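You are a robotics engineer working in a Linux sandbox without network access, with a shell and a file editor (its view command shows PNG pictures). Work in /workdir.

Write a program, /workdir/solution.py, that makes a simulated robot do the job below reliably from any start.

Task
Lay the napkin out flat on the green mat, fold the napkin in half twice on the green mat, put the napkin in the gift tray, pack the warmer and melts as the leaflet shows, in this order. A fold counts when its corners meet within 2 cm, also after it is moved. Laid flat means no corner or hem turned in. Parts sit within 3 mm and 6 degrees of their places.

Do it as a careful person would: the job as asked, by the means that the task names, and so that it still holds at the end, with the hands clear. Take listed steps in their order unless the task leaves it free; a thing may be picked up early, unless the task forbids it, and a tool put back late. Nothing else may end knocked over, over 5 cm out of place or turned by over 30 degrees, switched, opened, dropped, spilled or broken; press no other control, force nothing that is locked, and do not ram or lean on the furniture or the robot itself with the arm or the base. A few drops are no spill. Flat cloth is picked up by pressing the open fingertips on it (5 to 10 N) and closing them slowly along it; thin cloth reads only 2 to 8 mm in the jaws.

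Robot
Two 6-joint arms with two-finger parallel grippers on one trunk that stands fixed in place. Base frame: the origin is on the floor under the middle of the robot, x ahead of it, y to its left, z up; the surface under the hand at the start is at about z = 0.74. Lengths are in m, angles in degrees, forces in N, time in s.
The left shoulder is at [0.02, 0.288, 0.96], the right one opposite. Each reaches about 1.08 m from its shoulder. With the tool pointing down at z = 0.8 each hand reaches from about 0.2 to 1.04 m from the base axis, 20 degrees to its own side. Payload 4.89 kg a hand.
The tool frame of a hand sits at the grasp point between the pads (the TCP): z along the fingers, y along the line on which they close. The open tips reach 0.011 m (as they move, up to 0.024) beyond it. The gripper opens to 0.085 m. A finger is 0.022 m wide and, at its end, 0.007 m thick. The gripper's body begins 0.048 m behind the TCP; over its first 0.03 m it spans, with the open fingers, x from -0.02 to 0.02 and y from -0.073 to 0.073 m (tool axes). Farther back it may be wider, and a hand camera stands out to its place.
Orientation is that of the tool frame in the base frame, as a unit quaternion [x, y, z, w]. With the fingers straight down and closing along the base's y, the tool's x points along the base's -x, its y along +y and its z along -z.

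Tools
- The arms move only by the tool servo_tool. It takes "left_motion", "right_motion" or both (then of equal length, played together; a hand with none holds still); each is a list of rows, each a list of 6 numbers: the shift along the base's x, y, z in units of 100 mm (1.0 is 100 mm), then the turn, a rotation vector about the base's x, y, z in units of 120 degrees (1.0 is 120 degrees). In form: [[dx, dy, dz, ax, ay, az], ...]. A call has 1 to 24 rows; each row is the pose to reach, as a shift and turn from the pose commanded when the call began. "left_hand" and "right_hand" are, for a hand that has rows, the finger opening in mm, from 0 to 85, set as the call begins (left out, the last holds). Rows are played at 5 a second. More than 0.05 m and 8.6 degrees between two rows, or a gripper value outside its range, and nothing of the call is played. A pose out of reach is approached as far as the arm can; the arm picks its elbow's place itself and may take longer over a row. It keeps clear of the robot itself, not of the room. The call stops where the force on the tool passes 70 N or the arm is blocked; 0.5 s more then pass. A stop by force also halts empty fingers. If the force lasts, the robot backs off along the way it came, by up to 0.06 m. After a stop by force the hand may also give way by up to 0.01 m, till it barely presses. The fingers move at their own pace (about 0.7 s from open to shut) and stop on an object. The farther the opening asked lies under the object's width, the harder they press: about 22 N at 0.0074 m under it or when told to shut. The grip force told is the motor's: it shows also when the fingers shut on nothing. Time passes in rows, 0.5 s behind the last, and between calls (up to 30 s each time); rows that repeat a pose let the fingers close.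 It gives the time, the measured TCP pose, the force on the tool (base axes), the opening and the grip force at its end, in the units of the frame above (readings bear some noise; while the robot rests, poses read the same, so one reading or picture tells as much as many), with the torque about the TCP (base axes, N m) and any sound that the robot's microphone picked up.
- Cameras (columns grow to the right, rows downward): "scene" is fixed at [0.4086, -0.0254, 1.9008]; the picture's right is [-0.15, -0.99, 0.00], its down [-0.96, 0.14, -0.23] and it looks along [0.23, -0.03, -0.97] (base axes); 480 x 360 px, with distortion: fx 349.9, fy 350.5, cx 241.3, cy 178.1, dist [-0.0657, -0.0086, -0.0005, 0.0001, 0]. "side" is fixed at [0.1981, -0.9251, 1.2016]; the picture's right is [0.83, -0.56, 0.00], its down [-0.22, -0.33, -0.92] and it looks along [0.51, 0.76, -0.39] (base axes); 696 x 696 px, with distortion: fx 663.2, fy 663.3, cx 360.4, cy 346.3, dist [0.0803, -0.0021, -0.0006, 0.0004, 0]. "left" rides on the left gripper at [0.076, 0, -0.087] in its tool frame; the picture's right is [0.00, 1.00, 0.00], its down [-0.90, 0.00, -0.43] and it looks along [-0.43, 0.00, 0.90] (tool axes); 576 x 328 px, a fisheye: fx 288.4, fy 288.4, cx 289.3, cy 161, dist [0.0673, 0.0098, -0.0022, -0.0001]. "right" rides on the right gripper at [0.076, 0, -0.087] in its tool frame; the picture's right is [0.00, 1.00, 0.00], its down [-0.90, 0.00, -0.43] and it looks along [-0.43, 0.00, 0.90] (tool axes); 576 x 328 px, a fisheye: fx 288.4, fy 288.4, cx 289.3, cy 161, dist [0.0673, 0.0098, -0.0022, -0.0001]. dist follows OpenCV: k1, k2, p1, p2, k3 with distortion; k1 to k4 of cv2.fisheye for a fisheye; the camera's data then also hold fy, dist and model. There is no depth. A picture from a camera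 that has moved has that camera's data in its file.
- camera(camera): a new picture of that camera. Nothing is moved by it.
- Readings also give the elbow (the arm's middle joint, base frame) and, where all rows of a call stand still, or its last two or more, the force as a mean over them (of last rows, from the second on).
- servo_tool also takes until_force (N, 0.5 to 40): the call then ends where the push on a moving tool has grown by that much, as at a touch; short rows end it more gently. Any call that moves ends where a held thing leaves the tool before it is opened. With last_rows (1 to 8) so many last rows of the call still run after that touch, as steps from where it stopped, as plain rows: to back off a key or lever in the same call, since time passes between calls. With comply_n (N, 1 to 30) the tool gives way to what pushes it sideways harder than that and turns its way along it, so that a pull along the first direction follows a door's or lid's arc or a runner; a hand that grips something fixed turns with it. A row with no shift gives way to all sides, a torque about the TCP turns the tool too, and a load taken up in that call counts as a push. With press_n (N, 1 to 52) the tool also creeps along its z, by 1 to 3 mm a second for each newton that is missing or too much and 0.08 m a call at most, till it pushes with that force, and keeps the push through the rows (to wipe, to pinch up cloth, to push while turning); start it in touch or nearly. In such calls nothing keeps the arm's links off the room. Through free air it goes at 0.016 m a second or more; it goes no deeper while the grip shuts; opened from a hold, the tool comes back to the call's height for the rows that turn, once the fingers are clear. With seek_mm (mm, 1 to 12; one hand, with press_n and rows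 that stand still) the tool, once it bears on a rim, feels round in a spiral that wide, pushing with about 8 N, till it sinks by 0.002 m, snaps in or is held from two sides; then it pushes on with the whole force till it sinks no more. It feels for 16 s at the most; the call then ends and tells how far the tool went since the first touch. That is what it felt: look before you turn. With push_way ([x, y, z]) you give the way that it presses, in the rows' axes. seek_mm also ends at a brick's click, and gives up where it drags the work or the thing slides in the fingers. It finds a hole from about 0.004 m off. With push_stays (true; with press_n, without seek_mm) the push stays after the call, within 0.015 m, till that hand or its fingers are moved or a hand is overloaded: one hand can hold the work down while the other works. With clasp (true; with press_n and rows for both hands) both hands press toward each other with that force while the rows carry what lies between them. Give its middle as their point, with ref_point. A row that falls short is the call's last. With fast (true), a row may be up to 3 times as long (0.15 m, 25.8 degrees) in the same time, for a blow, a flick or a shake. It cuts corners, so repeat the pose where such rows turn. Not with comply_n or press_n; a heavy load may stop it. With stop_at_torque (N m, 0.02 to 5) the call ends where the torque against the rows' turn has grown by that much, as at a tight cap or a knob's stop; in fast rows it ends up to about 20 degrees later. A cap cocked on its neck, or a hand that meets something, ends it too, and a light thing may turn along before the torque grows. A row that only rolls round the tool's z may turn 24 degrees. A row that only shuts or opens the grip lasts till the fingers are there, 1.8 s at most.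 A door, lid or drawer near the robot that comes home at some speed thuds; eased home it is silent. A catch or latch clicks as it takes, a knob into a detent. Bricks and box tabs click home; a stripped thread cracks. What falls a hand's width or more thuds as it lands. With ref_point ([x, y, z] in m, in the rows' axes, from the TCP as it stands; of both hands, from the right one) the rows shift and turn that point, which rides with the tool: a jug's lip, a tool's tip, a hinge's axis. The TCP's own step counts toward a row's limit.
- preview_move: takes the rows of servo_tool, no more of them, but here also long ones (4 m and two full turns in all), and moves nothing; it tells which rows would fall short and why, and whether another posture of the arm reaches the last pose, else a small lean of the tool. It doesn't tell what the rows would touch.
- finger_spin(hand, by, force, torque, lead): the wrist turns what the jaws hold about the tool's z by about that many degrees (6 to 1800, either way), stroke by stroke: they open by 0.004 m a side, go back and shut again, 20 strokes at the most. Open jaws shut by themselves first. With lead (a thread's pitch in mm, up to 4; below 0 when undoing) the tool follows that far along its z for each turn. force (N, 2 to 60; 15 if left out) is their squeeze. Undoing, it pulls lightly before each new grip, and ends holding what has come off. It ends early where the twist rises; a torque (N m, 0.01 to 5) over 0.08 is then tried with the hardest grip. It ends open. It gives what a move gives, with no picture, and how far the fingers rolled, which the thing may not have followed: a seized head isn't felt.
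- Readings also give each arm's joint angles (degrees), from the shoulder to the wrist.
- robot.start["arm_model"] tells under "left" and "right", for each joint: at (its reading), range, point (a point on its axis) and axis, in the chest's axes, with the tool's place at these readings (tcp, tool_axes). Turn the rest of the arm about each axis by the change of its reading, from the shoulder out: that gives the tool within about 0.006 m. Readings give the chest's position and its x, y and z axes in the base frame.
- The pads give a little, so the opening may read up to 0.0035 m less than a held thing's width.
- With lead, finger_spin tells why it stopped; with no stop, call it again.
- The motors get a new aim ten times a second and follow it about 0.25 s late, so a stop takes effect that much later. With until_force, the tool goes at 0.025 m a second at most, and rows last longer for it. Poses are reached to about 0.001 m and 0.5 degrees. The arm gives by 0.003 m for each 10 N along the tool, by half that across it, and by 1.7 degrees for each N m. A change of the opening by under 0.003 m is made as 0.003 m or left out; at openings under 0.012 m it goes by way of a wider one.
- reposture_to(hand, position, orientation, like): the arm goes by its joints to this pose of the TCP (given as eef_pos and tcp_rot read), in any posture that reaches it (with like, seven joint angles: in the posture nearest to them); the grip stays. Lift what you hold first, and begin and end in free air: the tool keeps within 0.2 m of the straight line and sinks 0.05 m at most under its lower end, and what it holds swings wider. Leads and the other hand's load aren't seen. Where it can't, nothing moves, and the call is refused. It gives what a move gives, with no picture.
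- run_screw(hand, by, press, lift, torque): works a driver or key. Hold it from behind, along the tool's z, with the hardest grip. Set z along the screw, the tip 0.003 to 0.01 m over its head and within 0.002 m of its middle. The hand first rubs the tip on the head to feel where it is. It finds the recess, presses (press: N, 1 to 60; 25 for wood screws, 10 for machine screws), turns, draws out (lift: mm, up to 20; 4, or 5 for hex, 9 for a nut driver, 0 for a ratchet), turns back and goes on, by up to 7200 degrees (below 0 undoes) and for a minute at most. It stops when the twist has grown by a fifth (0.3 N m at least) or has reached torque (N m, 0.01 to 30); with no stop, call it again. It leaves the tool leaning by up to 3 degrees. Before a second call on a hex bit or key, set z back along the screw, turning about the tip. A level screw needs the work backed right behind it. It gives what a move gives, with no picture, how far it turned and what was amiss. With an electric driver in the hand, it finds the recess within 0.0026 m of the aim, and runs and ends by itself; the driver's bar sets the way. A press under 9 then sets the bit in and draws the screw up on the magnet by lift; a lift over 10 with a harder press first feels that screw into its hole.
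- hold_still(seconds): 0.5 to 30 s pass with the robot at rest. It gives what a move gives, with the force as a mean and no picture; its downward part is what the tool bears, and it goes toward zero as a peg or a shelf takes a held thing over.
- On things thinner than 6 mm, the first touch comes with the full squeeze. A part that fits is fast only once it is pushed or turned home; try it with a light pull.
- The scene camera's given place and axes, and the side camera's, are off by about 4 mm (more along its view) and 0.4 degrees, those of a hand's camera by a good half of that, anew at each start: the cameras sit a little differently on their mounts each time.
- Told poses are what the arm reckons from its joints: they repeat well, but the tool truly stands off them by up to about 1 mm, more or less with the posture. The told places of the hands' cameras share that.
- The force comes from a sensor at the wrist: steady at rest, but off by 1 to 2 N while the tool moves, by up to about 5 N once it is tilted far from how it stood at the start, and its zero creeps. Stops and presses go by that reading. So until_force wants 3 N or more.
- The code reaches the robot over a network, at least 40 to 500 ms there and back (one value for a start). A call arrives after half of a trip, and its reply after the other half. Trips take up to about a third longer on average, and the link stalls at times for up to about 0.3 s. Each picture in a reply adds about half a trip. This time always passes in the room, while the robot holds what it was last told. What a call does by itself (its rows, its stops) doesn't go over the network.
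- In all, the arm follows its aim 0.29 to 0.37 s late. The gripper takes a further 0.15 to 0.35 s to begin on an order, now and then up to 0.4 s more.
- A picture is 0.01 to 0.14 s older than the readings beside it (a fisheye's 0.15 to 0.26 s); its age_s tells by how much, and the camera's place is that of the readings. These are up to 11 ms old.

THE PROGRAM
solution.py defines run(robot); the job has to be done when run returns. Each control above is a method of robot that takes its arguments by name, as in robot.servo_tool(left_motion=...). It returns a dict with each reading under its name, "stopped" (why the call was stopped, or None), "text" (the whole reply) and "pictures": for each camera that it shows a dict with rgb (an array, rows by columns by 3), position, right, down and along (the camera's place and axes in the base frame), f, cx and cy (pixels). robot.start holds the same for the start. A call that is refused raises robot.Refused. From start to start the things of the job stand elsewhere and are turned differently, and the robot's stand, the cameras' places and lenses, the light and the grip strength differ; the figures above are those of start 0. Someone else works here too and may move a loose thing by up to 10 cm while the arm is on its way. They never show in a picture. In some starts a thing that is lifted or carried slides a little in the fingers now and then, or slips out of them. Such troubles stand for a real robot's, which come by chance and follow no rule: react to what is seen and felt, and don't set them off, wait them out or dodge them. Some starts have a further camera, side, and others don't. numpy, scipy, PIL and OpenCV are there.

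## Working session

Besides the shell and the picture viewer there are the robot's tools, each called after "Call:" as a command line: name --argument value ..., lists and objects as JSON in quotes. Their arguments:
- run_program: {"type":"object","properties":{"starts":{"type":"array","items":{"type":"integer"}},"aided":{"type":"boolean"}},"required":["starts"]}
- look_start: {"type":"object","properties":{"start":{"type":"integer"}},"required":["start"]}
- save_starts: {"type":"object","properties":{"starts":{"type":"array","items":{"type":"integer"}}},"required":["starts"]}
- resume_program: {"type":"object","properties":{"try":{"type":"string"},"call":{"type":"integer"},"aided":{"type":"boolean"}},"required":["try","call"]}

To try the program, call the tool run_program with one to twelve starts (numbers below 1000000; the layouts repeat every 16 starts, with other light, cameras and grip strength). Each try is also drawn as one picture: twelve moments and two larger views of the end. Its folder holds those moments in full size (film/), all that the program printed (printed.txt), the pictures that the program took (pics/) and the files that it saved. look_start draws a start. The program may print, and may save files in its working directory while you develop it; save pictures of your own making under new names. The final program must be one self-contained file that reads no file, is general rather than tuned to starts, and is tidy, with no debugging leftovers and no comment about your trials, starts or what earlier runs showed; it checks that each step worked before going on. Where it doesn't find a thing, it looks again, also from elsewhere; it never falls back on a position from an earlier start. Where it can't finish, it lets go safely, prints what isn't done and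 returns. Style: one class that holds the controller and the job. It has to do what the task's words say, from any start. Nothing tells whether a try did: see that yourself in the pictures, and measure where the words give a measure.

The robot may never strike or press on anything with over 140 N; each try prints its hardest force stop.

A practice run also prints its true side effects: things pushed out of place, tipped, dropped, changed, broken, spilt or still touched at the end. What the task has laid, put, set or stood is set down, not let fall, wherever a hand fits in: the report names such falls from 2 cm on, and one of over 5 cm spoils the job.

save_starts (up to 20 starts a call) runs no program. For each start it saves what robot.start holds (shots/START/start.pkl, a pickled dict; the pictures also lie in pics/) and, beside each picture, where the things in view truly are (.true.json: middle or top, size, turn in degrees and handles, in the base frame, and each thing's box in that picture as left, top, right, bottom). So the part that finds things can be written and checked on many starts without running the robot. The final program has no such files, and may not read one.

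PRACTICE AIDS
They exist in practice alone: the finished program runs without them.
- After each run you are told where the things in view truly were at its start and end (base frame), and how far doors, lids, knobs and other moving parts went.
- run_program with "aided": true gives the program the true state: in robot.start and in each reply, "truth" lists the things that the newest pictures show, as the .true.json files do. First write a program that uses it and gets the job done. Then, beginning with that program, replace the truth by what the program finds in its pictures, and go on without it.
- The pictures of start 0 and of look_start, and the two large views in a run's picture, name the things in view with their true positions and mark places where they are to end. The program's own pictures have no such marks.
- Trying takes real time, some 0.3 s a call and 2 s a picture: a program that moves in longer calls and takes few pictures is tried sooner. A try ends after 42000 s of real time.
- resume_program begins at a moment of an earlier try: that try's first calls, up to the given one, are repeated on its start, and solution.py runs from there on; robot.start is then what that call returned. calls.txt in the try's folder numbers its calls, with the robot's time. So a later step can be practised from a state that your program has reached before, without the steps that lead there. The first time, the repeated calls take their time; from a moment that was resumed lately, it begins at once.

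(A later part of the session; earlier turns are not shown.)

```bash
cd /workdir; cat src/x_common.py src/run4.py src/run7.py src/run9.py src/run15.py
```

```text
def reach(w): return 0.0245-0.057*(0.9954-np.sqrt(1-(w/114-0.096)**2))
def tn(c,text,cam='scene'):
    c.look(cam); c.note(text)
def tc(c): return np.array(c.true('napkin')['own_corners'])[:,:2]
def pair(c,mid,up,line,span,pitch,lean=(0,0),ahead=TIP,yaws=None):
    """hands on a line that runs from the left hand to the right one"""
    out={}
    for h,s,way,p in (('left',-1,line,pitch[0]),('right',1,line+180,pitch[1])):
        now=c.pose(h)[3] if yaws is None else yaws[h]
        out[h]=c.aim(h,mid+s*span/2*unit(line),TABLE+up+0.011*abs(np.sin(np.radians(p))),now+wrap(way-now,180),p*unit(way)+lean,ahead)
    return out
def shift(c,v,dz=0.0,**k):
    row=[[*(v*10).tolist(),dz*10,0,0,0]]
    return c.call('servo_tool',left_motion=row,right_motion=row,**k)
def scoop(c,a,b,inward,deep,gap,tilt,pitch,yaws,force=4,steps=1):
    """a, b: points of the fold for left and right; inward: way into the cloth"""
    line=heading(b-a); span=norm(b-a); w=(deep+gap)*1000; u=unit(inward); mid=(a+b)/2+(deep-gap)/2*u
    c.go({h:[c.raised(h,0.84),p] for h,p in pair(c,mid,0.05,line,span,pitch,tilt*u,yaws=yaws).items()},grip=dict.fromkeys(HANDS,w))
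    c.go(pair(c,mid,0.005,line,span,pitch,tilt*u),0.15); c.bear_down(HANDS,force); c.shots()
    if steps>1:
        shift(c,u*(w-16)/2000,left_hand=16.0,right_hand=16.0,press_n=force); w=16; c.shots()
    shift(c,u*(w/2000-0.002),left_hand=0.0,right_hand=0.0,press_n=force); c.shots(); c.note('scooped')
def scoop2(c,a,b,inward,deep,gap,tilt,pitch,yaws,force=4,mid_w=36,more=5):
    line=heading(b-a); span=norm(b-a); w=(deep+gap)*1000; u=unit(inward); mid=(a+b)/2+(deep-gap)/2*u
    c.go({h:[c.raised(h,0.84),p] for h,p in pair(c,mid,0.05,line,span,pitch,tilt*u,yaws=yaws).items()},grip=dict.fromkeys(HANDS,w))
    c.go(pair(c,mid,0.004+reach(w)-TIP,line,span,pitch,tilt*u),0.15); c.bear_down(HANDS,force); c.shots()
    shift(c,u*(w-mid_w)/2000,left_hand=float(mid_w),right_hand=float(mid_w),press_n=force); c.shots(); c.note('half')
    row=[[*(u*(mid_w/2000-0.004)*10).tolist(),0,more*u[1]/120,-more*u[0]/120,0]]
    c.call('servo_tool',left_motion=row,right_motion=row,left_hand=0.0,right_hand=0.0,press_n=force); c.shots(); c.note('scooped')
def gather(c,hands,w,force=3.2,step=4.5):
    c.bear_down(hands,force)
    for o in np.linspace(w,13,int(round((w-13)/step))+1)[1:]: c.stay(hands,grip=o,press_n=force)
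    c.stay(hands,grip=0,press_n=force)
def smooth(c,hands,w,way,force=3.2,steps=4):
    """open under press while the inner finger stays put"""
    c.bear_down(hands,force)
    for o in np.linspace(14,w,steps):
        a={}
        for h in hands:
            a[h+'_motion']=[[*(unit(way)*(o/1000-c.width(h))*5).tolist(),0,0,0,0]]; a[h+'_hand']=float(o)
        c.call('servo_tool',press_n=force,**a)
def tipat(c,h,xy,up,way,pitch=0.0,w=0.0):
    now=c.pose(h)[3]
    return c.aim(h,xy,TABLE+up+0.011*abs(np.sin(np.radians(pitch))),now+wrap(way-now,180),pitch*unit(way),reach(w) if w else TIP)
def probe(c,poses):
    a={}
    for h,p in poses.items():
        o=c.pose(h); a[h+'_motion']=[[*((p[:3]-o[:3])*10).tolist(),*((c.attitude(p)*c.attitude(o).inv()).as_rotvec(degrees=True)/120).tolist()]]
    try: return c.robot.preview_move(**a)['text'][:200]
    except Exception as e: return repr(e)
def plough(c,edges,inward,deep,stack,pitch,yaws,force=5,gap=0.008,step=0.007):
    """edges: hand -> point of the edge"""
    u=unit(inward)
    def geo(h,w,lift):
        th=np.arcsin(min(lift/(w+0.007),0.2)); p=pitch[h]
        return c.aim(h,edges[h]+(deep-w/2)*u,TABLE+(w/2+0.007)*np.sin(th)+0.011*abs(np.sin(np.radians(p))),yaws[h],np.degrees(th)*u+p*unit(yaws[h]),reach(w*1000))
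    w0=deep+gap; P={h:geo(h,w0,stack+0.0005) for h in edges}; up=lambda z: np.array([0,0,z,0,0,0])
    if c.go({h:[c.raised(h,0.84),P[h]+up(0.04)] for h in edges},grip=dict.fromkeys(edges,w0*1000)): return False
    c.go({h:P[h]+up(0.002) for h in edges},0.15); c.bear_down(edges,force)
    ws=list(np.linspace(w0,0.013,int(round((w0-0.013)/step))+1)[1:])+[0.004]
    for k,w in enumerate(ws):
        a={}
        for h in edges:
            Q=geo(h,w,stack+0.0005+0.0002*k)
            a[h+'_motion']=[[*((Q[:3]-P[h][:3])*10).tolist(),*((c.attitude(Q)*c.attitude(P[h]).inv()).as_rotvec(degrees=True)/120).tolist()]]; a[h+'_hand']=float(w*1000*(w>0.01)); P[h]=Q
        c.call('servo_tool',press_n=force,**a)
        if k==1: c.look('left'); c.note('half')
    c.shots(); c.note('ploughed')
    return True

def run(robot):
    c=Dev(robot)
    c.mat=c.find_mat([c.unmasked(k,robot.start['pictures'][k]) for k in ('scene','left')])
    j=int(os.getcwd().split('start')[-1]) if 'start' in os.getcwd() else 0
    c.PRESS_OFF=j%2==0; c.EDGE2=j//2%2==1
    c.w('mat',c.mat,'VAR press',c.PRESS_OFF,'edge2',c.EDGE2,os.getcwd())
    cloth=c.spread()
    if cloth is None: return
    for step in (0,1,2):
        for attempt in range(2):
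            ok=c.fold(cloth,step==1) if step<2 else c.stow(cloth)
            if ok: break
            c.note('FAILED',side=True); c.shots(); c.abandon(); cloth=c.survey()
            if not (c.is_folded(cloth,step) if step else c.is_flat(cloth)): return
        if step<2:
            cloth=c.survey(); sides,stray=c.measure(cloth); c.note(f'fold{step+1} {c.is_folded(cloth,step+1)} {np.round(sides*1000).astype(int)} {stray:.3f}',cloth)
            if cloth['area']>0.075/(step+1): return
    c.go({'left':c.park('left'),'right':c.aim('right',c.on_mat(-0.14,-0.355),0.98)},grip={'right':85}); c.look('right'); c.note('end')
def run(robot):
    c=Dev(robot)
    c.mat=np.array([0.648,0.148]); Y={'left':-90,'right':90}; P=(0,16); DEEP=0.034
    cloth=c.see_cloth(c.look('left')); c.note('fold1',cloth); K=np.array([k['tip'] for k in c.corners(cloth)])
    u=unit(heading(K[1]-K[0]))
    scoop(c,K[0]+0.016*u,K[1]-0.018*u,heading(u)+90,DEEP,0.008,3,P,Y,5)
    F,span,line=c.grip_middle(),c.span(),heading(u); inset=(c.grip_point('left')[:2]-K[0])@u
    at=lambda x,up,ln=-90: pair(c,F+(x,0),up,ln,span,P)
    c.carry([at(0.01,0.025,line),at(0.03,0.06,line)],0.12); c.shots(); c.note('lifted')
    if min(c.width(h) for h in HANDS)<0.0005: return
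    c.carry([at(0.06,0.2),at(0.02,0.33),at(0,0.335)],0.2); c.note('hang',side=True)
    c.carry([at(0.01,0.31),at(0.09,0.283),at(0.15,0.235),at(0.3,0.1)],0.16); c.note('laid',side=True)
    c.carry([at(0.25,0.115),at(0.17,0.11),at(0.12,0.085)],0.16)
    tips={}
    for h,way in (('left',-45),('right',45)):
        cl=c.see_cloth(c.look(h)); o=cl['outline']; tips[h]=o[np.argmin(o@unit(way))]; c.note('tail',cl,[tips[h]])
    c.w('tips',[np.round((t-c.mat)*1000).tolist() for t in tips.values()])
    line=heading(tips['right']-tips['left']); G=tips['left']+(inset+span/2+0.002)*unit(line)+0.027*unit(line+90)
    c.carry([pair(c,G+(0.02,0),0.045,line,span,P),pair(c,G,0.013,line,span,P)],0.1); c.shots(); c.note('down')
    c.let_go(HANDS,44); c.shots(); c.note('released')
    cloth=c.survey(); c.note('fold2',cloth); K=np.array([k['tip'] for k in c.corners(cloth)])
    c.w('K',np.round((K-c.mat)*1000).tolist())
    u=unit(heading(K[1]-K[0]))
    scoop(c,K[0]+0.018*u,K[1]-0.018*u,heading(u)+90,0.038,0.008,4,P,Y,5)
    start,span,line=c.grip_middle(),c.span(),heading(u); bay=c.on_mat(-0.113,-0.355)
    at=lambda o,al,up,ln=-90: pair(c,o-(al,0),up,ln,span,P)
    c.carry([at(start,-0.01,0.025,line),at(start,-0.04,0.06,line)],0.12); c.shots(); c.note('lifted')
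    c.carry([at(start,-0.08,0.14),at(start,-0.09,0.21),at(bay,-0.13,0.21)],0.16); c.note('hang',side=True)
    c.carry([at(bay,-0.13,0.16),at(bay,-0.06,0.13),at(bay,0.012,0.07),at(bay,0.047,0.032)],0.12); c.note('in',side=True)
    c.let_go(HANDS,44); c.shots()
    c.go({'left':c.park('left'),'right':c.aim('right',c.on_mat(-0.14,-0.355),0.98)},grip={'right':85}); c.look('right'); c.note('end',side=True)
def run(robot):
    c=Dev(robot)
    c.mat=np.array([0.648,0.148]); Y={'left':-90,'right':90}; P=(0,16); DEEP=0.034
    cloth=c.see_cloth(c.look('left')); c.note('fold1',cloth); K=np.array([k['tip'] for k in c.corners(cloth)])
    u=unit(heading(K[1]-K[0]))
    scoop(c,K[0]+0.019*u,K[1]-0.018*u,heading(u)+90,DEEP,0.008,3,P,Y,5)
    F,span,line=c.grip_middle(),c.span(),heading(u); inset=(c.grip_point('left')[:2]-K[0])@u
    at=lambda x,up,lean=0: pair(c,F+(x,0),up,line,span,P,(lean,0))
    c.carry([at(0.01,0.025),at(0.04,0.06)],0.12); c.shots(); c.note('lifted')
    if min(c.width(h) for h in HANDS)<0.0005: return
    c.carry([at(0.09,0.1),at(0.15,0.11),at(0.22,0.075,-15)],0.14)
    tips={}
    for h,way in (('left',45),('right',-45)):
        cl=c.see_cloth(c.look(h)); o=cl['outline']; tips[h]=o[np.argmax(o@unit(way))]; c.note('tail',cl,[tips[h]])
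    c.w('tips',[np.round((t-c.mat)*1000).tolist() for t in tips.values()])
    line=heading(tips['right']-tips['left']); G=tips['left']+(inset+span/2+0.001)*unit(line)-0.022*unit(line+90)
    to=lambda x,up,lean: pair(c,G+(x,0),up,line,span,P,(lean,0))
    c.carry([to(-0.015,0.035,-20),to(0,0.011,-20)],0.1); c.shots(); c.note('down')
    c.stay(HANDS,grip=24); c.shots(); c.note('opened')
    c.carry([to(0.015,0.013,-10),to(0.036,0.013,0),to(0.04,0.06,0)],0.08); c.shots(); c.note('released')
    cloth=c.survey(); c.note('fold2',cloth); K=c.corners(cloth); tip=K[3]['tip']; way=K[3]['inward']-360*(K[3]['inward']>0)
    c.w('K',np.round((tip-c.mat)*1000).tolist(),way)
    spot=tip+0.02*unit(way); L=['left']
    P=lambda xy,up,yaw=way,lean=0: {'left':c.aim('left',xy,TABLE+up,yaw,lean*unit(yaw+180),TIP)}
    c.go(P(spot,0.06),grip={'left':76}); c.go(P(spot,-0.003),0.15); c.bear_down(L,4); c.shots(L)
    for a,b in ((76,56),(56,34),(34,0)):
        c.call('servo_tool',left_motion=[[0,0,10*(reach(b)-reach(a))*0.8,0,0,0]],left_hand=float(b),press_n=4); c.shots(L); c.note(f'nose {b}')
    c.carry([P(spot+0.01*unit(way),0.025),P(spot+0.04*unit(way),0.07)],0.12); c.shots(L); c.note('lifted',side=True)
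    bay=c.on_mat(-0.113,-0.355); d=unit(45)
    c.carry([P(spot+0.1*unit(way),0.19,way,20),P(spot+0.12*unit(way),0.27,-135,30),P(bay-0.1*d,0.27,-135,30)],0.16); c.note('hang',side=True)
    c.carry([P(bay-0.1*d,0.225,-135,30),P(bay-0.02*d,0.18,-135,25),P(bay+0.05*d,0.1,-135,10)],0.12); c.note('half',side=True)
    c.carry([P(bay+0.098*d,0.028,-135,0)],0.12); c.note('in',side=True)
    c.let_go(L,50); c.shots(L)
    c.go({'left':c.park('left'),'right':c.aim('right',c.on_mat(-0.18,-0.355),0.98)},grip={'right':85}); c.look('right'); c.note('end',side=True)
def run(robot):
    c=Dev(robot)
    c.mat=np.array([0.648,0.148]); P=(0,0)
    cloth=c.see_cloth(c.look('left')); c.note('fold1',cloth); K=np.array([k['tip'] for k in c.corners(cloth)])
    line=heading(K[1]-K[0]); u=unit(line)
    for P in ((0,0),(0,14)):
        if plough(c,{'left':K[0]+0.02*u,'right':K[1]-0.017*u},line+90,0.033,0.0016,dict(zip(HANDS,P)),{'left':line,'right':line+180}): break
    F,span=c.grip_middle(),c.span(); inset=(c.grip_point('left')[:2]-K[0])@u
    at=lambda x,up,lean=0: pair(c,F+(x,0),up,line,span,P,(lean,0))
    c.carry([at(0.01,0.025),at(0.04,0.06),at(0.09,0.1),at(0.15,0.11),at(0.22,0.075,-15)],0.14)
    tips={}
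    for h,way in (('left',45),('right',-45)):
        cl=c.see_cloth(c.look(h)); o=cl['outline']; tips[h]=o[np.argmax(o@unit(way))]; c.note('tail',cl,[tips[h]])
    c.w('tips',[np.round((t-c.mat)*1000).tolist() for t in tips.values()])
    line=heading(tips['right']-tips['left']); G=tips['left']+(inset+span/2+0.004)*unit(line)-0.022*unit(line+90)
    to=lambda x,up,lean: pair(c,G+(x,0),up,line,span,P,(lean,0))
    c.carry([to(-0.015,0.035,-20),to(0,0.011,-20)],0.1)
    c.stay(HANDS,grip=24); c.look('left'); c.note('opened')
    c.carry([to(0.015,0.013,-10),to(0.036,0.013,0),to(0.04,0.04,0)],0.08); c.shots(); c.note('released')
    c.go(to(0.0,0.035,0),grip=dict.fromkeys(HANDS,0)); c.go({h:[to(0.005,0.012,0)[h],to(0.022,0.005,0)[h]] for h in HANDS},0.06); c.bear_down(HANDS,8); c.look('left'); c.note('pressed')
    c.go(to(0.022,0.05,0)); c.shots(); c.note('ironed')
    cloth=c.survey(); c.note('fold2',cloth); K=np.array([k['tip'] for k in c.corners(cloth)]); c.w('K',np.round((K-c.mat)*1000).tolist())
    line=heading(K[1]-K[0]); u=unit(line)
    plough(c,{'left':K[0]+0.019*u,'right':K[1]-0.017*u},line+90,0.032,0.0032,dict(zip(HANDS,P)),{'left':line,'right':line+180})
    start,span=c.grip_middle(),c.span(); bay=c.on_mat(-0.113,-0.355)
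    at=lambda o,al,up,ln=-90: pair(c,o+(al,0),up,ln,span,P)
    c.carry([at(start,0.005,0.025,line),at(start,0.025,0.06,line),at(start,0.07,0.14),at(start,0.08,0.2),at(bay,0.12,0.2)],0.14); c.shots(); c.note('hang',side=True)
    c.carry([at(bay,0.115,0.15),at(bay,0.06,0.12),at(bay,-0.01,0.06),at(bay,-0.056,0.028)],0.12); c.look('left'); c.note('in',side=True)
    c.stay(HANDS,grip=30)
    c.go({'left':[c.raised('left',0.86),c.park('left')],'right':[c.raised('right',0.86),c.aim('right',c.on_mat(-0.16,-0.355),0.98)]}); c.look('right'); c.note('end',side=True)
```

```bash
cd /workdir; for s in 4 9; do echo == $s; grep -E ' P |mouth|short|left the|seek' runs/029_start$s/log.txt | grep -v TEXT | sed 's/np.float64//g; s/; the commanded.*measured one//' | cut -c1-200 | grep -vE 'nominal| last ' | head -60; done
```

```text
== 4
[113s c38.3] P tealight stance [587.7, -226.5, 761.9] tilt 1 [((0.81), 1, -161), ((0.81), 1, -172), ((0.81), 1, -175)] TRUE [0.588, -0.227, 0.764] 0 err [-0.3, 0.5, -2.1]
[166s c53.4] P tealight held [798.8, -2.1, 811.6] tilt 3 [-1.  -0.1  0.5] 0.89 TRUE [0.799, -0.003, 0.816] 0 err [-0.2, 0.9, -4.4]
[166s c53.4] mouth [ 0.1 -0.1] 0.94
[189s c59.5] short 0.1
[231s c72.1] P tealight check [785.1, -1.4, 768.3] tilt 5 [-0.3  0.1  1.8] 0.86 TRUE [0.787, -0.002, 0.77] 0 err [-1.9, 0.6, -1.7]
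[260s c83.3] P warmer stance [810.1, -225.3, 781.4] tilt 0 [((0.84), 0, 132), ((0.43), 2, 71), ((0.27), 6, 3)] TRUE [0.811, -0.226, 0.781] 0 err [-0.9, 0.7, 0.4]
[293s c96.0]    servo_tool {'right_motion': 10} STOP stopped in row 5 (right hand): the held thing left the tool |r [0.8081, -0.1545, 0.8427][-0.0, 0.0, -0.0] F[0.3, 0.1, 0.0] w0.0497 g0.0
[329s c108.5] P warmer stance [810.3, -223.1, 780.7] tilt 0 [((0.84), 0, 46), ((0.83), 0, 46), ((0.28), 3, 36)] TRUE [0.811, -0.224, 0.781] 0 err [-0.7, 0.9, -0.3]
[367s c121.6]    servo_tool {'right_motion': 10} STOP stopped in row 5 (right hand): the held thing left the tool |r [0.8087, -0.1447, 0.8416][-0.0, 0.0, 0.0] F[0.3, 0.0, 0.0] w0.0497 g0.1
[404s c134.1] P warmer stance [809.7, -218.1, 782.8] tilt 7 [((0.4), 7, 103), ((0.4), 7, 102), ((0.31), 90, -81), ((0.29), 33, -88), ((0.25), 86, 93)] TRUE [0.811, -0.222, 0.781] 0 err [-1.3, 3.9, 1.8
[458s c151.1] P warmer held [807.4, -1.7, 831.2] tilt 1 [-2.2  0.2  0.8] 0.66 TRUE [0.807, -0.003, 0.832] 1 err [0.4, 1.3, -0.8]
[458s c151.1] mouth [0.1 0. ] 0.94
[476s c157.3] short 0.2
[510s c169.7] P warmer check [785.6, -1.5, 794.9] tilt 3 [0.  0.  1.1] 0.78 TRUE [0.788, -0.002, 0.794] 0 err [-2.4, 0.5, 0.9]
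[544s c180.9] P dish stance [767.9, -346.4, 763.0] tilt 1 [((0.91), 1, 139), ((0.91), 1, 138), ((0.84), 3, -161)] TRUE [0.769, -0.347, 0.762] 0 err [-1.1, 0.6, 1.0]
[598s c196.8] P dish held [805.1, -1.1, 864.3] tilt 6 [0.6 1.  1. ] 0.63 TRUE [0.807, -0.003, 0.865] 0 err [-1.9, 1.9, -0.7]
[598s c196.8] mouth [1.5 0.2] 0.81
[613s c202.9] short 0.4
[639s c214.8] P dish check [787.1, -0.7, 827.4] tilt 1 [1.6 0.7 0.9] 0.85 TRUE [0.788, -0.001, 0.826] 0 err [-0.9, 0.3, 1.4]
[663s c226.0] P red melt stance [531.1, -408.4, 764.0] tilt 0 [((0.88), 0, -93), ((0.87), 0, -91), ((0.87), 0, -95)] TRUE [0.532, -0.409, 0.762] 0 err [-0.9, 0.6, 2.0]
[702s c242.3] P red melt held [795.9, -1.3, 879.4] tilt 0 [-0.6  0.4 -0.5] 0.8 TRUE [0.796, -0.002, 0.879] 0 err [-0.1, 0.7, 0.4]
[702s c242.3] mouth [2.1 0.8] 0.8
[717s c248.4] short -0.3
[741s c260.5] P red melt check [787.3, -0.6, 837.5] tilt 1 [1.8 0.9 1. ] 0.84 TRUE [0.788, -0.001, 0.836] 0 err [-0.7, 0.4, 1.5]
[763s c271.8] P purple melt stance [700.7, -304.4, 764.1] tilt 1 [((0.9), 1, -150), ((0.9), 1, -158), ((0.89), 1, -161)] TRUE [0.702, -0.305, 0.762] 0 err [-1.3, 0.6, 2.1]
[797s c285.8] P purple melt held [823.3, -127.1, 813.8] tilt 1 [-1.2  0.2  0. ] 0.75 TRUE [0.824, -0.128, 0.814] 1 err [-0.7, 0.9, -0.2]
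[797s c285.8] mouth [-0.3 -0.3] 0.93
[812s c291.5] short 0.1
[838s c303.6] P purple melt check [811.8, -128.6, 776.9] tilt 1 [ 0.6 -0.3  1.4] 0.71 TRUE [0.813, -0.129, 0.775] 0 err [-1.2, 0.4, 1.9]
[861s c314.9] P orange melt stance [650.0, -297.3, 764.0] tilt 1 [((0.87), 1, -92), ((0.87), 1, -93), ((0.87), 1, -103)] TRUE [0.651, -0.298, 0.762] 0 err [-1.0, 0.7, 2.0]
[898s c330.0] P orange melt held [820.1, -73.6, 823.2] tilt 0 [-0.2  0.2 -0.4] 0.67 TRUE [0.821, -0.074, 0.823] 1 err [-0.9, 0.4, 0.2]
[898s c330.0] mouth [-0.1 -0. ] 0.89
[917s c336.1] short -0.2
[963s c348.6] P orange melt check [810.7, -75.9, 776.2] tilt 1 [-0.1  0.6  0.7] 0.74 TRUE [0.812, -0.077, 0.775] 0 err [-1.3, 1.1, 1.2]
[990s c359.9] P green melt stance [736.1, -231.3, 763.7] tilt 1 [((0.88), 1, 166), ((0.87), 0, 163), ((0.87), 0, -174)] TRUE [0.737, -0.232, 0.762] 0 err [-0.9, 0.7, 1.7]
[1033s c373.7] P green melt held [770.6, -128.4, 814.1] tilt 2 [-0.1  0.1 -0.1] 0.74 TRUE [0.771, -0.129, 0.814] 0 err [-0.4, 0.6, 0.1]
[1033s c373.7] mouth [0.1 0. ] 0.94
[1047s c379.6] short 0.3
[1076s c392.1] P green melt check [759.6, -128.4, 776.9] tilt 2 [-0.7  0.1  1.4] 0.69 TRUE [0.761, -0.129, 0.775] 0 err [-1.4, 0.6, 1.9]
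[1102s c403.6] P pink melt stance [677.5, -361.4, 764.1] tilt 1 [((0.87), 1, -106), ((0.86), 1, -101), ((0.86), 1, -109)] TRUE [0.679, -0.362, 0.762] 0 err [-1.5, 0.6, 2.1]
[1148s c418.9] P pink melt held [768.9, -72.1, 834.5] tilt 1 [ 0.2  0.3 -1.9] 0.74 TRUE [0.77, -0.073, 0.833] 0 err [-1.1, 0.9, 1.5]
[1148s c418.9] mouth [-0.1  0.3] 0.9
[1163s c425.1] short -0.3
[1197s c437.6] P pink melt check [759.7, -75.5, 776.8] tilt 3 [-0.3  1.   1.3] 0.72 TRUE [0.761, -0.076, 0.775] 0 err [-1.3, 0.5, 1.8]
== 9
[89s c30.1] P tealight stance [638.3, -276.3, 761.5] tilt 0 [((0.79), 1, -110), ((0.79), 0, -94), ((0.78), 1, -146)] TRUE [0.638, -0.277, 0.764] 0 err [0.3, 0.7, -2.5]
[132s c41.9] P tealight held [850.7, -50.5, 811.0] tilt 2 [-1.7  0.5  1.3] 0.91 TRUE [0.849, -0.051, 0.815] 1 err [1.7, 0.5, -4.0]
[132s c41.9] mouth [0.3 0. ] 0.89
[150s c46.7] short 0.4
[181s c55.8] P tealight check [836.8, -50.6, 767.5] tilt 7 [0.1 0.7 1. ] 0.74 TRUE [0.837, -0.051, 0.77] 0 err [-0.2, 0.4, -2.5]
[223s c69.8] P tealight check [836.4, -50.7, 768.2] tilt 7 [-0.3  0.6  1.7] 0.74 TRUE [0.837, -0.051, 0.77] 0 err [-0.6, 0.3, -1.8]
[253s c79.2] P tealight held [850.8, -51.1, 807.7] tilt 3 [-0.9  0.4  3.1] 0.93 TRUE [0.849, -0.051, 0.812] 0 err [1.8, -0.1, -4.3]
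[253s c79.2] mouth [-0.2  0.3] 0.89
[266s c83.8] short 2.5
[293s c93.7] P tealight check [836.6, -50.1, 767.8] tilt 7 [0.1 0.8 1.3] 0.73 TRUE [0.836, -0.051, 0.77] 0 err [0.6, 0.9, -2.2]
[331s c108.2] P tealight check [836.1, -50.2, 768.3] tilt 7 [-0.4  0.8  1.8] 0.72 TRUE [0.836, -0.051, 0.77] 0 err [0.1, 0.8, -1.7]
[368s c118.3] P tealight held [851.2, -51.2, 808.0] tilt 3 [-1.2  0.3  3.6] 0.93 TRUE [0.85, -0.052, 0.813] 0 err [1.2, 0.8, -5.0]
[368s c118.3] mouth [-0.2  0.6] 0.95
[387s c122.9] short 2.4
[414s c132.2] P tealight check [836.6, -49.3, 767.6] tilt 7 [0.3 1.  1.1] 0.76 TRUE [0.836, -0.05, 0.77] 0 err [0.6, 0.7, -2.4]
[456s c146.5] P tealight check [836.3, -49.5, 768.2] tilt 6 [0.  0.8 1.7] 0.74 TRUE [0.836, -0.05, 0.77] 0 err [0.3, 0.5, -1.8]
[486s c156.5] P tealight held [849.3, -49.4, 808.3] tilt 2 [-0.4  0.5  3.3] 0.93 TRUE [0.848, -0.05, 0.813] 0 err [1.3, 0.6, -4.7]
[486s c156.5] mouth [0.  0.5] 0.91
[499s c160.5] short 4.3
[539s c168.0]    servo_tool {'press_n': 8, 'seek_mm': 4, 'right_motion': 1} STOP stopped in row 1 (right hand): it sank and bears again, or is held from two sides |r [0.837, -0.0498, 0.7945][1.0, -0.0
[539s c168.0] short 2.3
[570s c177.4] P tealight check [835.6, -49.9, 768.2] tilt 8 [-0.8 -0.   1.7] 0.74 TRUE [0.836, -0.05, 0.77] 0 err [-0.4, 0.1, -1.8]
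[605s c191.3] P tealight check [835.5, -49.9, 768.1] tilt 8 [-0.8 -0.   1.6] 0.7 TRUE [0.836, -0.05, 0.77] 0 err [-0.5, 0.1, -1.9]
[630s c201.3] P tealight held [850.5, -49.4, 808.6] tilt 2 [-0.9  0.1  3.1] 0.93 TRUE [0.849, -0.05, 0.813] 1 err [1.5, 0.6, -4.4]
[630s c201.3] mouth [-0.5  0.6] 0.91
[642s c205.7] short 2.4
[665s c215.4] P tealight check [835.5, -48.8, 768.0] tilt 8 [-0.3  0.4  1.5] 0.73 TRUE [0.836, -0.05, 0.77] 0 err [-0.5, 1.2, -2.0]
[695s c229.3] P tealight check [835.5, -48.9, 768.2] tilt 7 [-0.3  0.3  1.7] 0.75 TRUE [0.836, -0.05, 0.77] 0 err [-0.5, 1.1, -1.8]
[720s c238.5] P tealight held [850.2, -48.8, 808.5] tilt 2 [-2.   0.3  2.6] 0.91 TRUE [0.849, -0.049, 0.813] 0 err [1.2, 0.2, -4.5]
[720s c238.5] mouth [0.1 0.2] 0.92
[732s c243.1] short 2.1
[753s c252.9] P tealight check [836.8, -48.3, 767.5] tilt 6 [0.9 0.7 1. ] 0.76 TRUE [0.837, -0.049, 0.77] 0 err [-0.2, 0.7, -2.5]
[771s c261.6] P warmer stance [846.1, -274.3, 781.2] tilt 0 [((0.84), 0, -16), ((0.38), 3, 0), ((0.26), 5, -25)] TRUE [0.846, -0.275, 0.781] 0 err [0.1, 0.7, 0.2]
[792s c271.4]    servo_tool {'right_motion': 10} STOP stopped in row 5 (right hand): the held thing left the tool |r [0.8503, -0.1874, 0.8408][-0.0, -0.0, 0.0] F[0.1, -0.7, 0.5] w0.048 g0.0
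[814s c280.9] P warmer stance [846.0, -262.0, 778.0] tilt 6 [((0.48), 91, 1), ((0.47), 89, -179), ((0.47), 6, 110), ((0.45), 6, 104), ((0.36), 34, -84)] TRUE [0.846, -0.264, 0.781] 0 err [0.0, 2.0, -3
[848s c295.5] P warmer stance [846.4, -263.4, 781.0] tilt 0 [((0.86), 0, -153), ((0.38), 2, 0), ((0.29), 6, 15)] TRUE [0.846, -0.264, 0.781] 0 err [0.4, 0.6, -0.0]
[883s c309.1] P warmer held [857.2, -49.0, 832.0] tilt 1 [-1.   0.6  0.9] 0.66 TRUE [0.856, -0.05, 0.833] 0 err [1.2, 1.0, -1.0]
[883s c309.1] mouth [-0.4  0.2] 0.87
[894s c313.1] short 5.4
[926s c319.2]    servo_tool {'press_n': 8, 'seek_mm': 4, 'right_motion': 1} STOP stopped in row 1 (right hand): it sank and bears again, or is held from two sides |r [0.8352, -0.05, 0.8152][1.0, 1.0, 
[926s c319.2] short 0.5
[952s c328.7] P warmer check [834.9, -49.1, 794.7] tilt 2 [-0.6 -0.3  0.9] 0.83 TRUE [0.836, -0.05, 0.794] 0 err [-1.1, 0.9, 0.7]
[975s c337.6] P dish stance [793.8, -403.2, 763.5] tilt 0 [((0.89), 0, 159), ((0.89), 0, -175), ((0.84), 4, -154)] TRUE [0.794, -0.404, 0.762] 0 err [-0.2, 0.8, 1.5]
[1023s c350.0] P dish held [856.6, -48.7, 863.6] tilt 6 [-0.4 -0.1  0.4] 0.66 TRUE [0.857, -0.049, 0.863] 1 err [-0.4, 0.3, 0.6]
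[1023s c350.0] mouth [ 0.6 -0. ] 0.8
[1040s c354.7] short 0.7
[1062s c363.8] P dish check [836.7, -47.8, 827.1] tilt 0 [1.2 1.  0.6] 0.87 TRUE [0.837, -0.049, 0.826] 0 err [-0.3, 1.2, 1.1]
[1082s c372.4] P red melt stance [588.8, -446.2, 763.7] tilt 1 [((0.88), 1, -133), ((0.88), 1, -134), ((0.87), 1, -130)] TRUE [0.589, -0.447, 0.762] 0 err [-0.2, 0.8, 1.7]
[1124s c385.4] P red melt held [845.1, -48.0, 878.8] tilt 1 [-0.1  0.6  0.5] 0.82 TRUE [0.845, -0.048, 0.879] 0 err [0.1, -0.0, -0.2]
[1125s c385.4] mouth [1.4 0.8] 0.8
[1137s c389.9] short 0.4
[1160s c399.0] P red melt check [836.4, -47.3, 837.8] tilt 2 [0.8 1.5 1.3] 0.89 TRUE [0.837, -0.048, 0.836] 0 err [-0.6, 0.7, 1.8]
[1181s c407.7] P purple melt stance [677.7, -354.0, 764.0] tilt 1 [((0.88), 2, -138), ((0.88), 1, -135), ((0.88), 1, -137)] TRUE [0.678, -0.355, 0.762] 0 err [-0.3, 1.0, 2.0]
[1213s c419.2] P purple melt held [871.0, -175.4, 813.5] tilt 2 [-0.3  0.8  0.1] 0.78 TRUE [0.871, -0.176, 0.813] 0 err [0.0, 0.6, 0.5]
[1213s c419.2] mouth [ 0.9 -0.6] 0.9
[1228s c423.8] short 0.7
[1251s c433.4] P purple melt check [861.6, -175.4, 777.7] tilt 3 [-0.7  0.6  2.2] 0.74 TRUE [0.863, -0.176, 0.775] 0 err [-1.4, 0.6, 2.7]
[1270s c442.1] P orange melt stance [763.8, -298.2, 764.1] tilt 1 [((0.89), 1, -158), ((0.88), 1, -162), ((0.88), 1, -164)] TRUE [0.764, -0.299, 0.762] 0 err [-0.2, 0.8, 2.1]
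[1300s c454.9] P orange melt stance None [((0.89), 1, -158), ((0.88), 1, -162), ((0.88), 1, -164)] TRUE [0.854, -0.263, 0.762] 0
[1324s c465.6] P orange melt stance [854.0, -262.4, 764.6] tilt 1 [((0.89), 1, 164), ((0.89), 1, 158), ((0.89), 1, 149)] TRUE [0.854, -0.263, 0.762] 0 err [0.0, 0.6, 2.6]
```

```bash
cd /workdir; grep -n -A12 'P warmer stance' runs/029_start4/log.txt | grep -v TEXT | sed 's/np.float64//g' | cut -c1-330 | head -50; grep -A9 'P warmer stance' runs/029_start9/log.txt | grep -v TEXT | sed 's/np.float64//g' | cut -c1-330 | head -12; grep 'TEXT' runs/029_start4/log.txt | cut -c18-200 | sort | uniq -c | sort -rn | head
```

```text
56:[260s c83.3] P warmer stance [810.1, -225.3, 781.4] tilt 0 [((0.84), 0, 132), ((0.43), 2, 71), ((0.27), 6, 3)] TRUE [0.811, -0.226, 0.781] 0 err [-0.9, 0.7, 0.4]
57-[265s c87.0]    servo_tool {'right_motion': 8, 'right_hand': 72.00000000000001}  |r [0.8108, -0.2251, 0.8409][-0.0, 0.0, -0.0] F[-0.1, 0.2, 0.3] w0.0725 g0.1
58-[267s c88.3]    servo_tool {'right_motion': 1}  |r [0.8107, -0.2251, 0.841][0.0, 0.0, 0.0] F[0.1, 0.1, 0.2] w0.0725 g0.0
59-[270s c88.3]    look right 14
60-[270s c88.3] P warmer last [810.2, -225.3, 781.4] tilt 0 0.69 TRUE [0.811, -0.226, 0.781] 0 err [-0.8, 0.7, 0.4]
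61-[278s c91.8]    servo_tool {'until_force': 8, 'right_motion': 9}  |r [0.8102, -0.2256, 0.8022][0.0, 0.0, 0.0] F[0.0, 0.3, -0.2] w0.0725 g0.0
62-[285s c94.1]    servo_tool {'right_motion': 1, 'right_hand': 50.0}  |r [0.8102, -0.2255, 0.8022][0.0, 0.0, 0.0] F[-0.1, 0.2, 0.2] w0.0573 g24.6
63-[293s c96.0]    servo_tool {'right_motion': 10} STOP stopped in row 5 (right hand): the held thing left the tool; the commanded pose is now the measured one |r [0.8081, -0.1545, 0.8427][-0.0, 0.0, -0.0] F[0.3, 0.1, 0.0] w0.0497 g0.0
65-[296s c97.6]    servo_tool {'right_motion': 1, 'right_hand': 62.5}  |r [0.808, -0.1541, 0.8425][0.0, 0.0, -0.0] F[-0.1, 0.0, -0.3] w0.0628 g0.0
66-[301s c99.5]    servo_tool {'right_motion': 4}  |r [0.808, -0.1541, 0.8779][0.0, 0.0, -0.0] F[0.2, -0.1, 0.0] w0.0628 g0.0
67-[308s c102.0]    servo_tool {'right_motion': 7, 'right_hand': 85.0}  |r [0.8084, -0.1545, 0.8942][-40.0, 0.0, -0.0] F[0.4, 0.0, -0.4] w0.0851 g0.0
68-[311s c103.2]    servo_tool {'right_motion': 1}  |r [0.8083, -0.1544, 0.8941][-40.0, 0.0, -0.0] F[0.3, -0.1, -0.2] w0.0851 g0.1
--
73:[329s c108.5] P warmer stance [810.3, -223.1, 780.7] tilt 0 [((0.84), 0, 46), ((0.83), 0, 46), ((0.28), 3, 36)] TRUE [0.811, -0.224, 0.781] 0 err [-0.7, 0.9, -0.3]
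74-[337s c112.1]    servo_tool {'right_motion': 8, 'right_hand': 72.00000000000001}  |r [0.8103, -0.2238, 0.8413][0.0, -0.0, 0.0] F[-0.1, 0.3, 0.6] w0.0725 g0.1
75-[340s c113.4]    servo_tool {'right_motion': 1}  |r [0.8104, -0.2237, 0.8414][0.0, -0.0, 0.0] F[-0.2, 0.1, 0.7] w0.0725 g0.1
76-[343s c113.4]    look right 17
77-[343s c113.4] P warmer last [810.5, -223.1, 780.7] tilt 0 0.79 TRUE [0.811, -0.224, 0.781] 0 err [-0.5, 0.9, -0.3]
78-[350s c117.0]    servo_tool {'until_force': 8, 'right_motion': 9}  |r [0.81, -0.2227, 0.8023][-0.0, 0.0, 0.0] F[-0.8, 0.2, 0.2] w0.0725 g0.1
79-[359s c119.5]    servo_tool {'right_motion': 1, 'right_hand': 50.0}  |r [0.8099, -0.2229, 0.8023][-0.0, 0.0, 0.0] F[-0.2, 0.3, 0.4] w0.0568 g24.6
80-[367s c121.6]    servo_tool {'right_motion': 10} STOP stopped in row 5 (right hand): the held thing left the tool; the commanded pose is now the measured one |r [0.8087, -0.1447, 0.8416][-0.0, 0.0, 0.0] F[0.3, 0.0, 0.0] w0.0497 g0.1
82-[371s c123.5]    servo_tool {'right_motion': 1, 'right_hand': 62.5}  |r [0.8087, -0.1448, 0.8417][-0.0, 0.0, 0.0] F[-0.1, -0.1, 0.2] w0.0623 g0.0
83-[376s c125.3]    servo_tool {'right_motion': 4}  |r [0.8082, -0.1448, 0.8769][-0.0, 0.0, 0.0] F[0.7, 0.1, -0.3] w0.0623 g0.1
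84-[381s c127.6]    servo_tool {'right_motion': 6, 'right_hand': 85.0}  |r [0.8089, -0.1442, 0.8939][-40.0, 0.0, 0.0] F[0.6, 0.5, -0.3] w0.0851 g0.0
85-[385s c128.9]    servo_tool {'right_motion': 1}  |r [0.8089, -0.1442, 0.8939][-40.0, 0.0, 0.0] F[0.7, 0.4, -0.4] w0.0851 g0.0
--
90:[404s c134.1] P warmer stance [809.7, -218.1, 782.8] tilt 7 [((0.4), 7, 103), ((0.4), 7, 102), ((0.31), 90, -81), ((0.29), 33, -88), ((0.25), 86, 93)] TRUE [0.811, -0.222, 0.781] 0 err [-1.3, 3.9, 1.8]
91-[417s c139.2]    servo_tool {'right_motion': 13, 'right_hand': 72.00000000000001}  |r [0.8096, -0.2187, 0.8419][-40.0, -0.0, 0.0] F[0.1, 0.0, -0.1] w0.0725 g0.1
92-[421s c140.5]    servo_tool {'right_motion': 1}  |r [0.8097, -0.2187, 0.8421][-40.0, -0.0, 0.0] F[-0.1, 0.0, -0.5] w0.0725 g0.1
93-[423s c140.5]    look right 20
94-[423s c140.5] P warmer last [808.7, -221.0, 782.8] tilt 7 0.41 TRUE [0.811, -0.222, 0.781] 0 err [-2.3, 1.0, 1.8]
95-[429s c144.2]    servo_tool {'until_force': 8, 'right_motion': 10}  |r [0.8089, -0.2207, 0.8019][-40.0, -0.0, 0.0] F[0.5, -0.3, 0.3] w0.0725 g0.2
96-[439s c146.7]    servo_tool {'right_motion': 1, 'right_hand': 50.0}  |r [0.8089, -0.2206, 0.8022][-40.0, 0.0, 0.0] F[-1.0, 0.5, 3.5] w0.058 g28.4
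97-[450s c149.8]    servo_tool {'right_motion': 10}  |r [0.8051, -0.0012, 0.8525][-0.0, 0.0, -0.0] F[0.0, -0.1, -1.4] w0.058 g28.0
98-[455s c151.1]    servo_tool {'right_motion': 1}  |r [0.8052, -0.0018, 0.8529][-0.0, 0.0, -0.0] F[-0.1, -0.2, -1.3] w0.058 g28.2
99-[458s c151.1]    look right 21
100-[458s c151.1] P warmer held [807.4, -1.7, 831.2] tilt 1 [-2.2  0.2  0.8] 0.66 TRUE [0.807, -0.003, 0.832] 1 err [0.4, 1.3, -0.8]
101-[458s c151.1] P warmer nominal [805.2, -1.8, 832.0] tilt 0 0.71 TRUE [0.807, -0.003, 0.832] 1 err [-1.8, 1.2, -0.0]
102-[458s c151.1] mouth [0.1 0. ] 0.94
[771s c261.6] P warmer stance [846.1, -274.3, 781.2] tilt 0 [((0.84), 0, -16), ((0.38), 3, 0), ((0.26), 5, -25)] TRUE [0.846, -0.275, 0.781] 0 err [0.1, 0.7, 0.2]
[775s c264.3]    servo_tool {'right_motion': 8, 'right_hand': 72.00000000000001}  |r [0.8461, -0.2747, 0.8413][-0.0, -0.0, -0.0] F[-0.8, -0.4, 0.3] w0.072 g0.1
[777s c265.2]    servo_tool {'right_motion': 1}  |r [0.8462, -0.2748, 0.8415][0.0, -0.0, -0.0] F[-0.6, -0.4, 0.3] w0.072 g0.0
[778s c265.2]    look right 44
[778s c265.2] P warmer last [846.3, -274.3, 781.2] tilt 0 0.79 TRUE [0.846, -0.275, 0.781] 0 err [0.3, 0.7, 0.2]
[783s c267.9]    servo_tool {'until_force': 8, 'right_motion': 9}  |r [0.8462, -0.2736, 0.8017][0.0, -0.0, -0.0] F[-0.4, -0.1, 0.1] w0.072 g0.1
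[788s c269.8]    servo_tool {'right_motion': 1, 'right_hand': 50.0}  |r [0.8461, -0.2736, 0.802][-0.0, -0.0, -0.0] F[0.1, 0.1, 0.2] w0.058 g40.8
[792s c271.4]    servo_tool {'right_motion': 10} STOP stopped in row 5 (right hand): the held thing left the tool; the commanded pose is now the measured one |r [0.8503, -0.1874, 0.8408][-0.0, -0.0, 0.0] F[0.1, -0.7, 0.5] w0.048 g0.0
[794s c272.5]    servo_tool {'right_motion': 1, 'right_hand': 62.5}  |r [0.8503, -0.1872, 0.8408][-0.0, -0.0, 0.0] F[-0.3, 0.0, 0.1] w0.0624 g0.1
--
[814s c280.9] P warmer stance [846.0, -262.0, 778.0] tilt 6 [((0.48), 91, 1), ((0.47), 89, -179), ((0.47), 6, 110), ((0.45), 6, 104), ((0.36), 34, -84)] TRUE [0.846, -0.264, 0.781] 0 err [0.0, 2.0, -3.0]
[824s c285.4]    servo_tool {'right_motion': 14, 'right_hand': 72.00000000000001}  |r [0.8459, -0.2626, 0.8412][-50.0, 0.0, -0.0] F[-0.4, -0.2, 0.0] w0.0724 g0.0
      3    TEXT stopped in row 11 (right hand): the force on the tool changed by as much as was asked; the commanded pose now lies on the row's line, as far along as the tool got
      2    TEXT stopped in row 12 (right hand): the force on the tool changed by as much as was asked; the commanded pose now lies on the row's line, as far along as the tool got
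      2     TEXT stopped in row 12 (right hand): the force on the tool changed by as much as was asked; the commanded pose now lies on the row's line, as far along as the tool got
      1   TEXT stopped in row 5 (right hand): the held thing left the tool; the commanded pose is now the measured one
      1   TEXT stopped in row 12 (right hand): the force on the tool changed by as much as was asked; the commanded pose now lies on the row's line, as far along as the tool got
      1    TEXT stopped in row 5 (right hand): the held thing left the tool; the commanded pose is now the measured one
```

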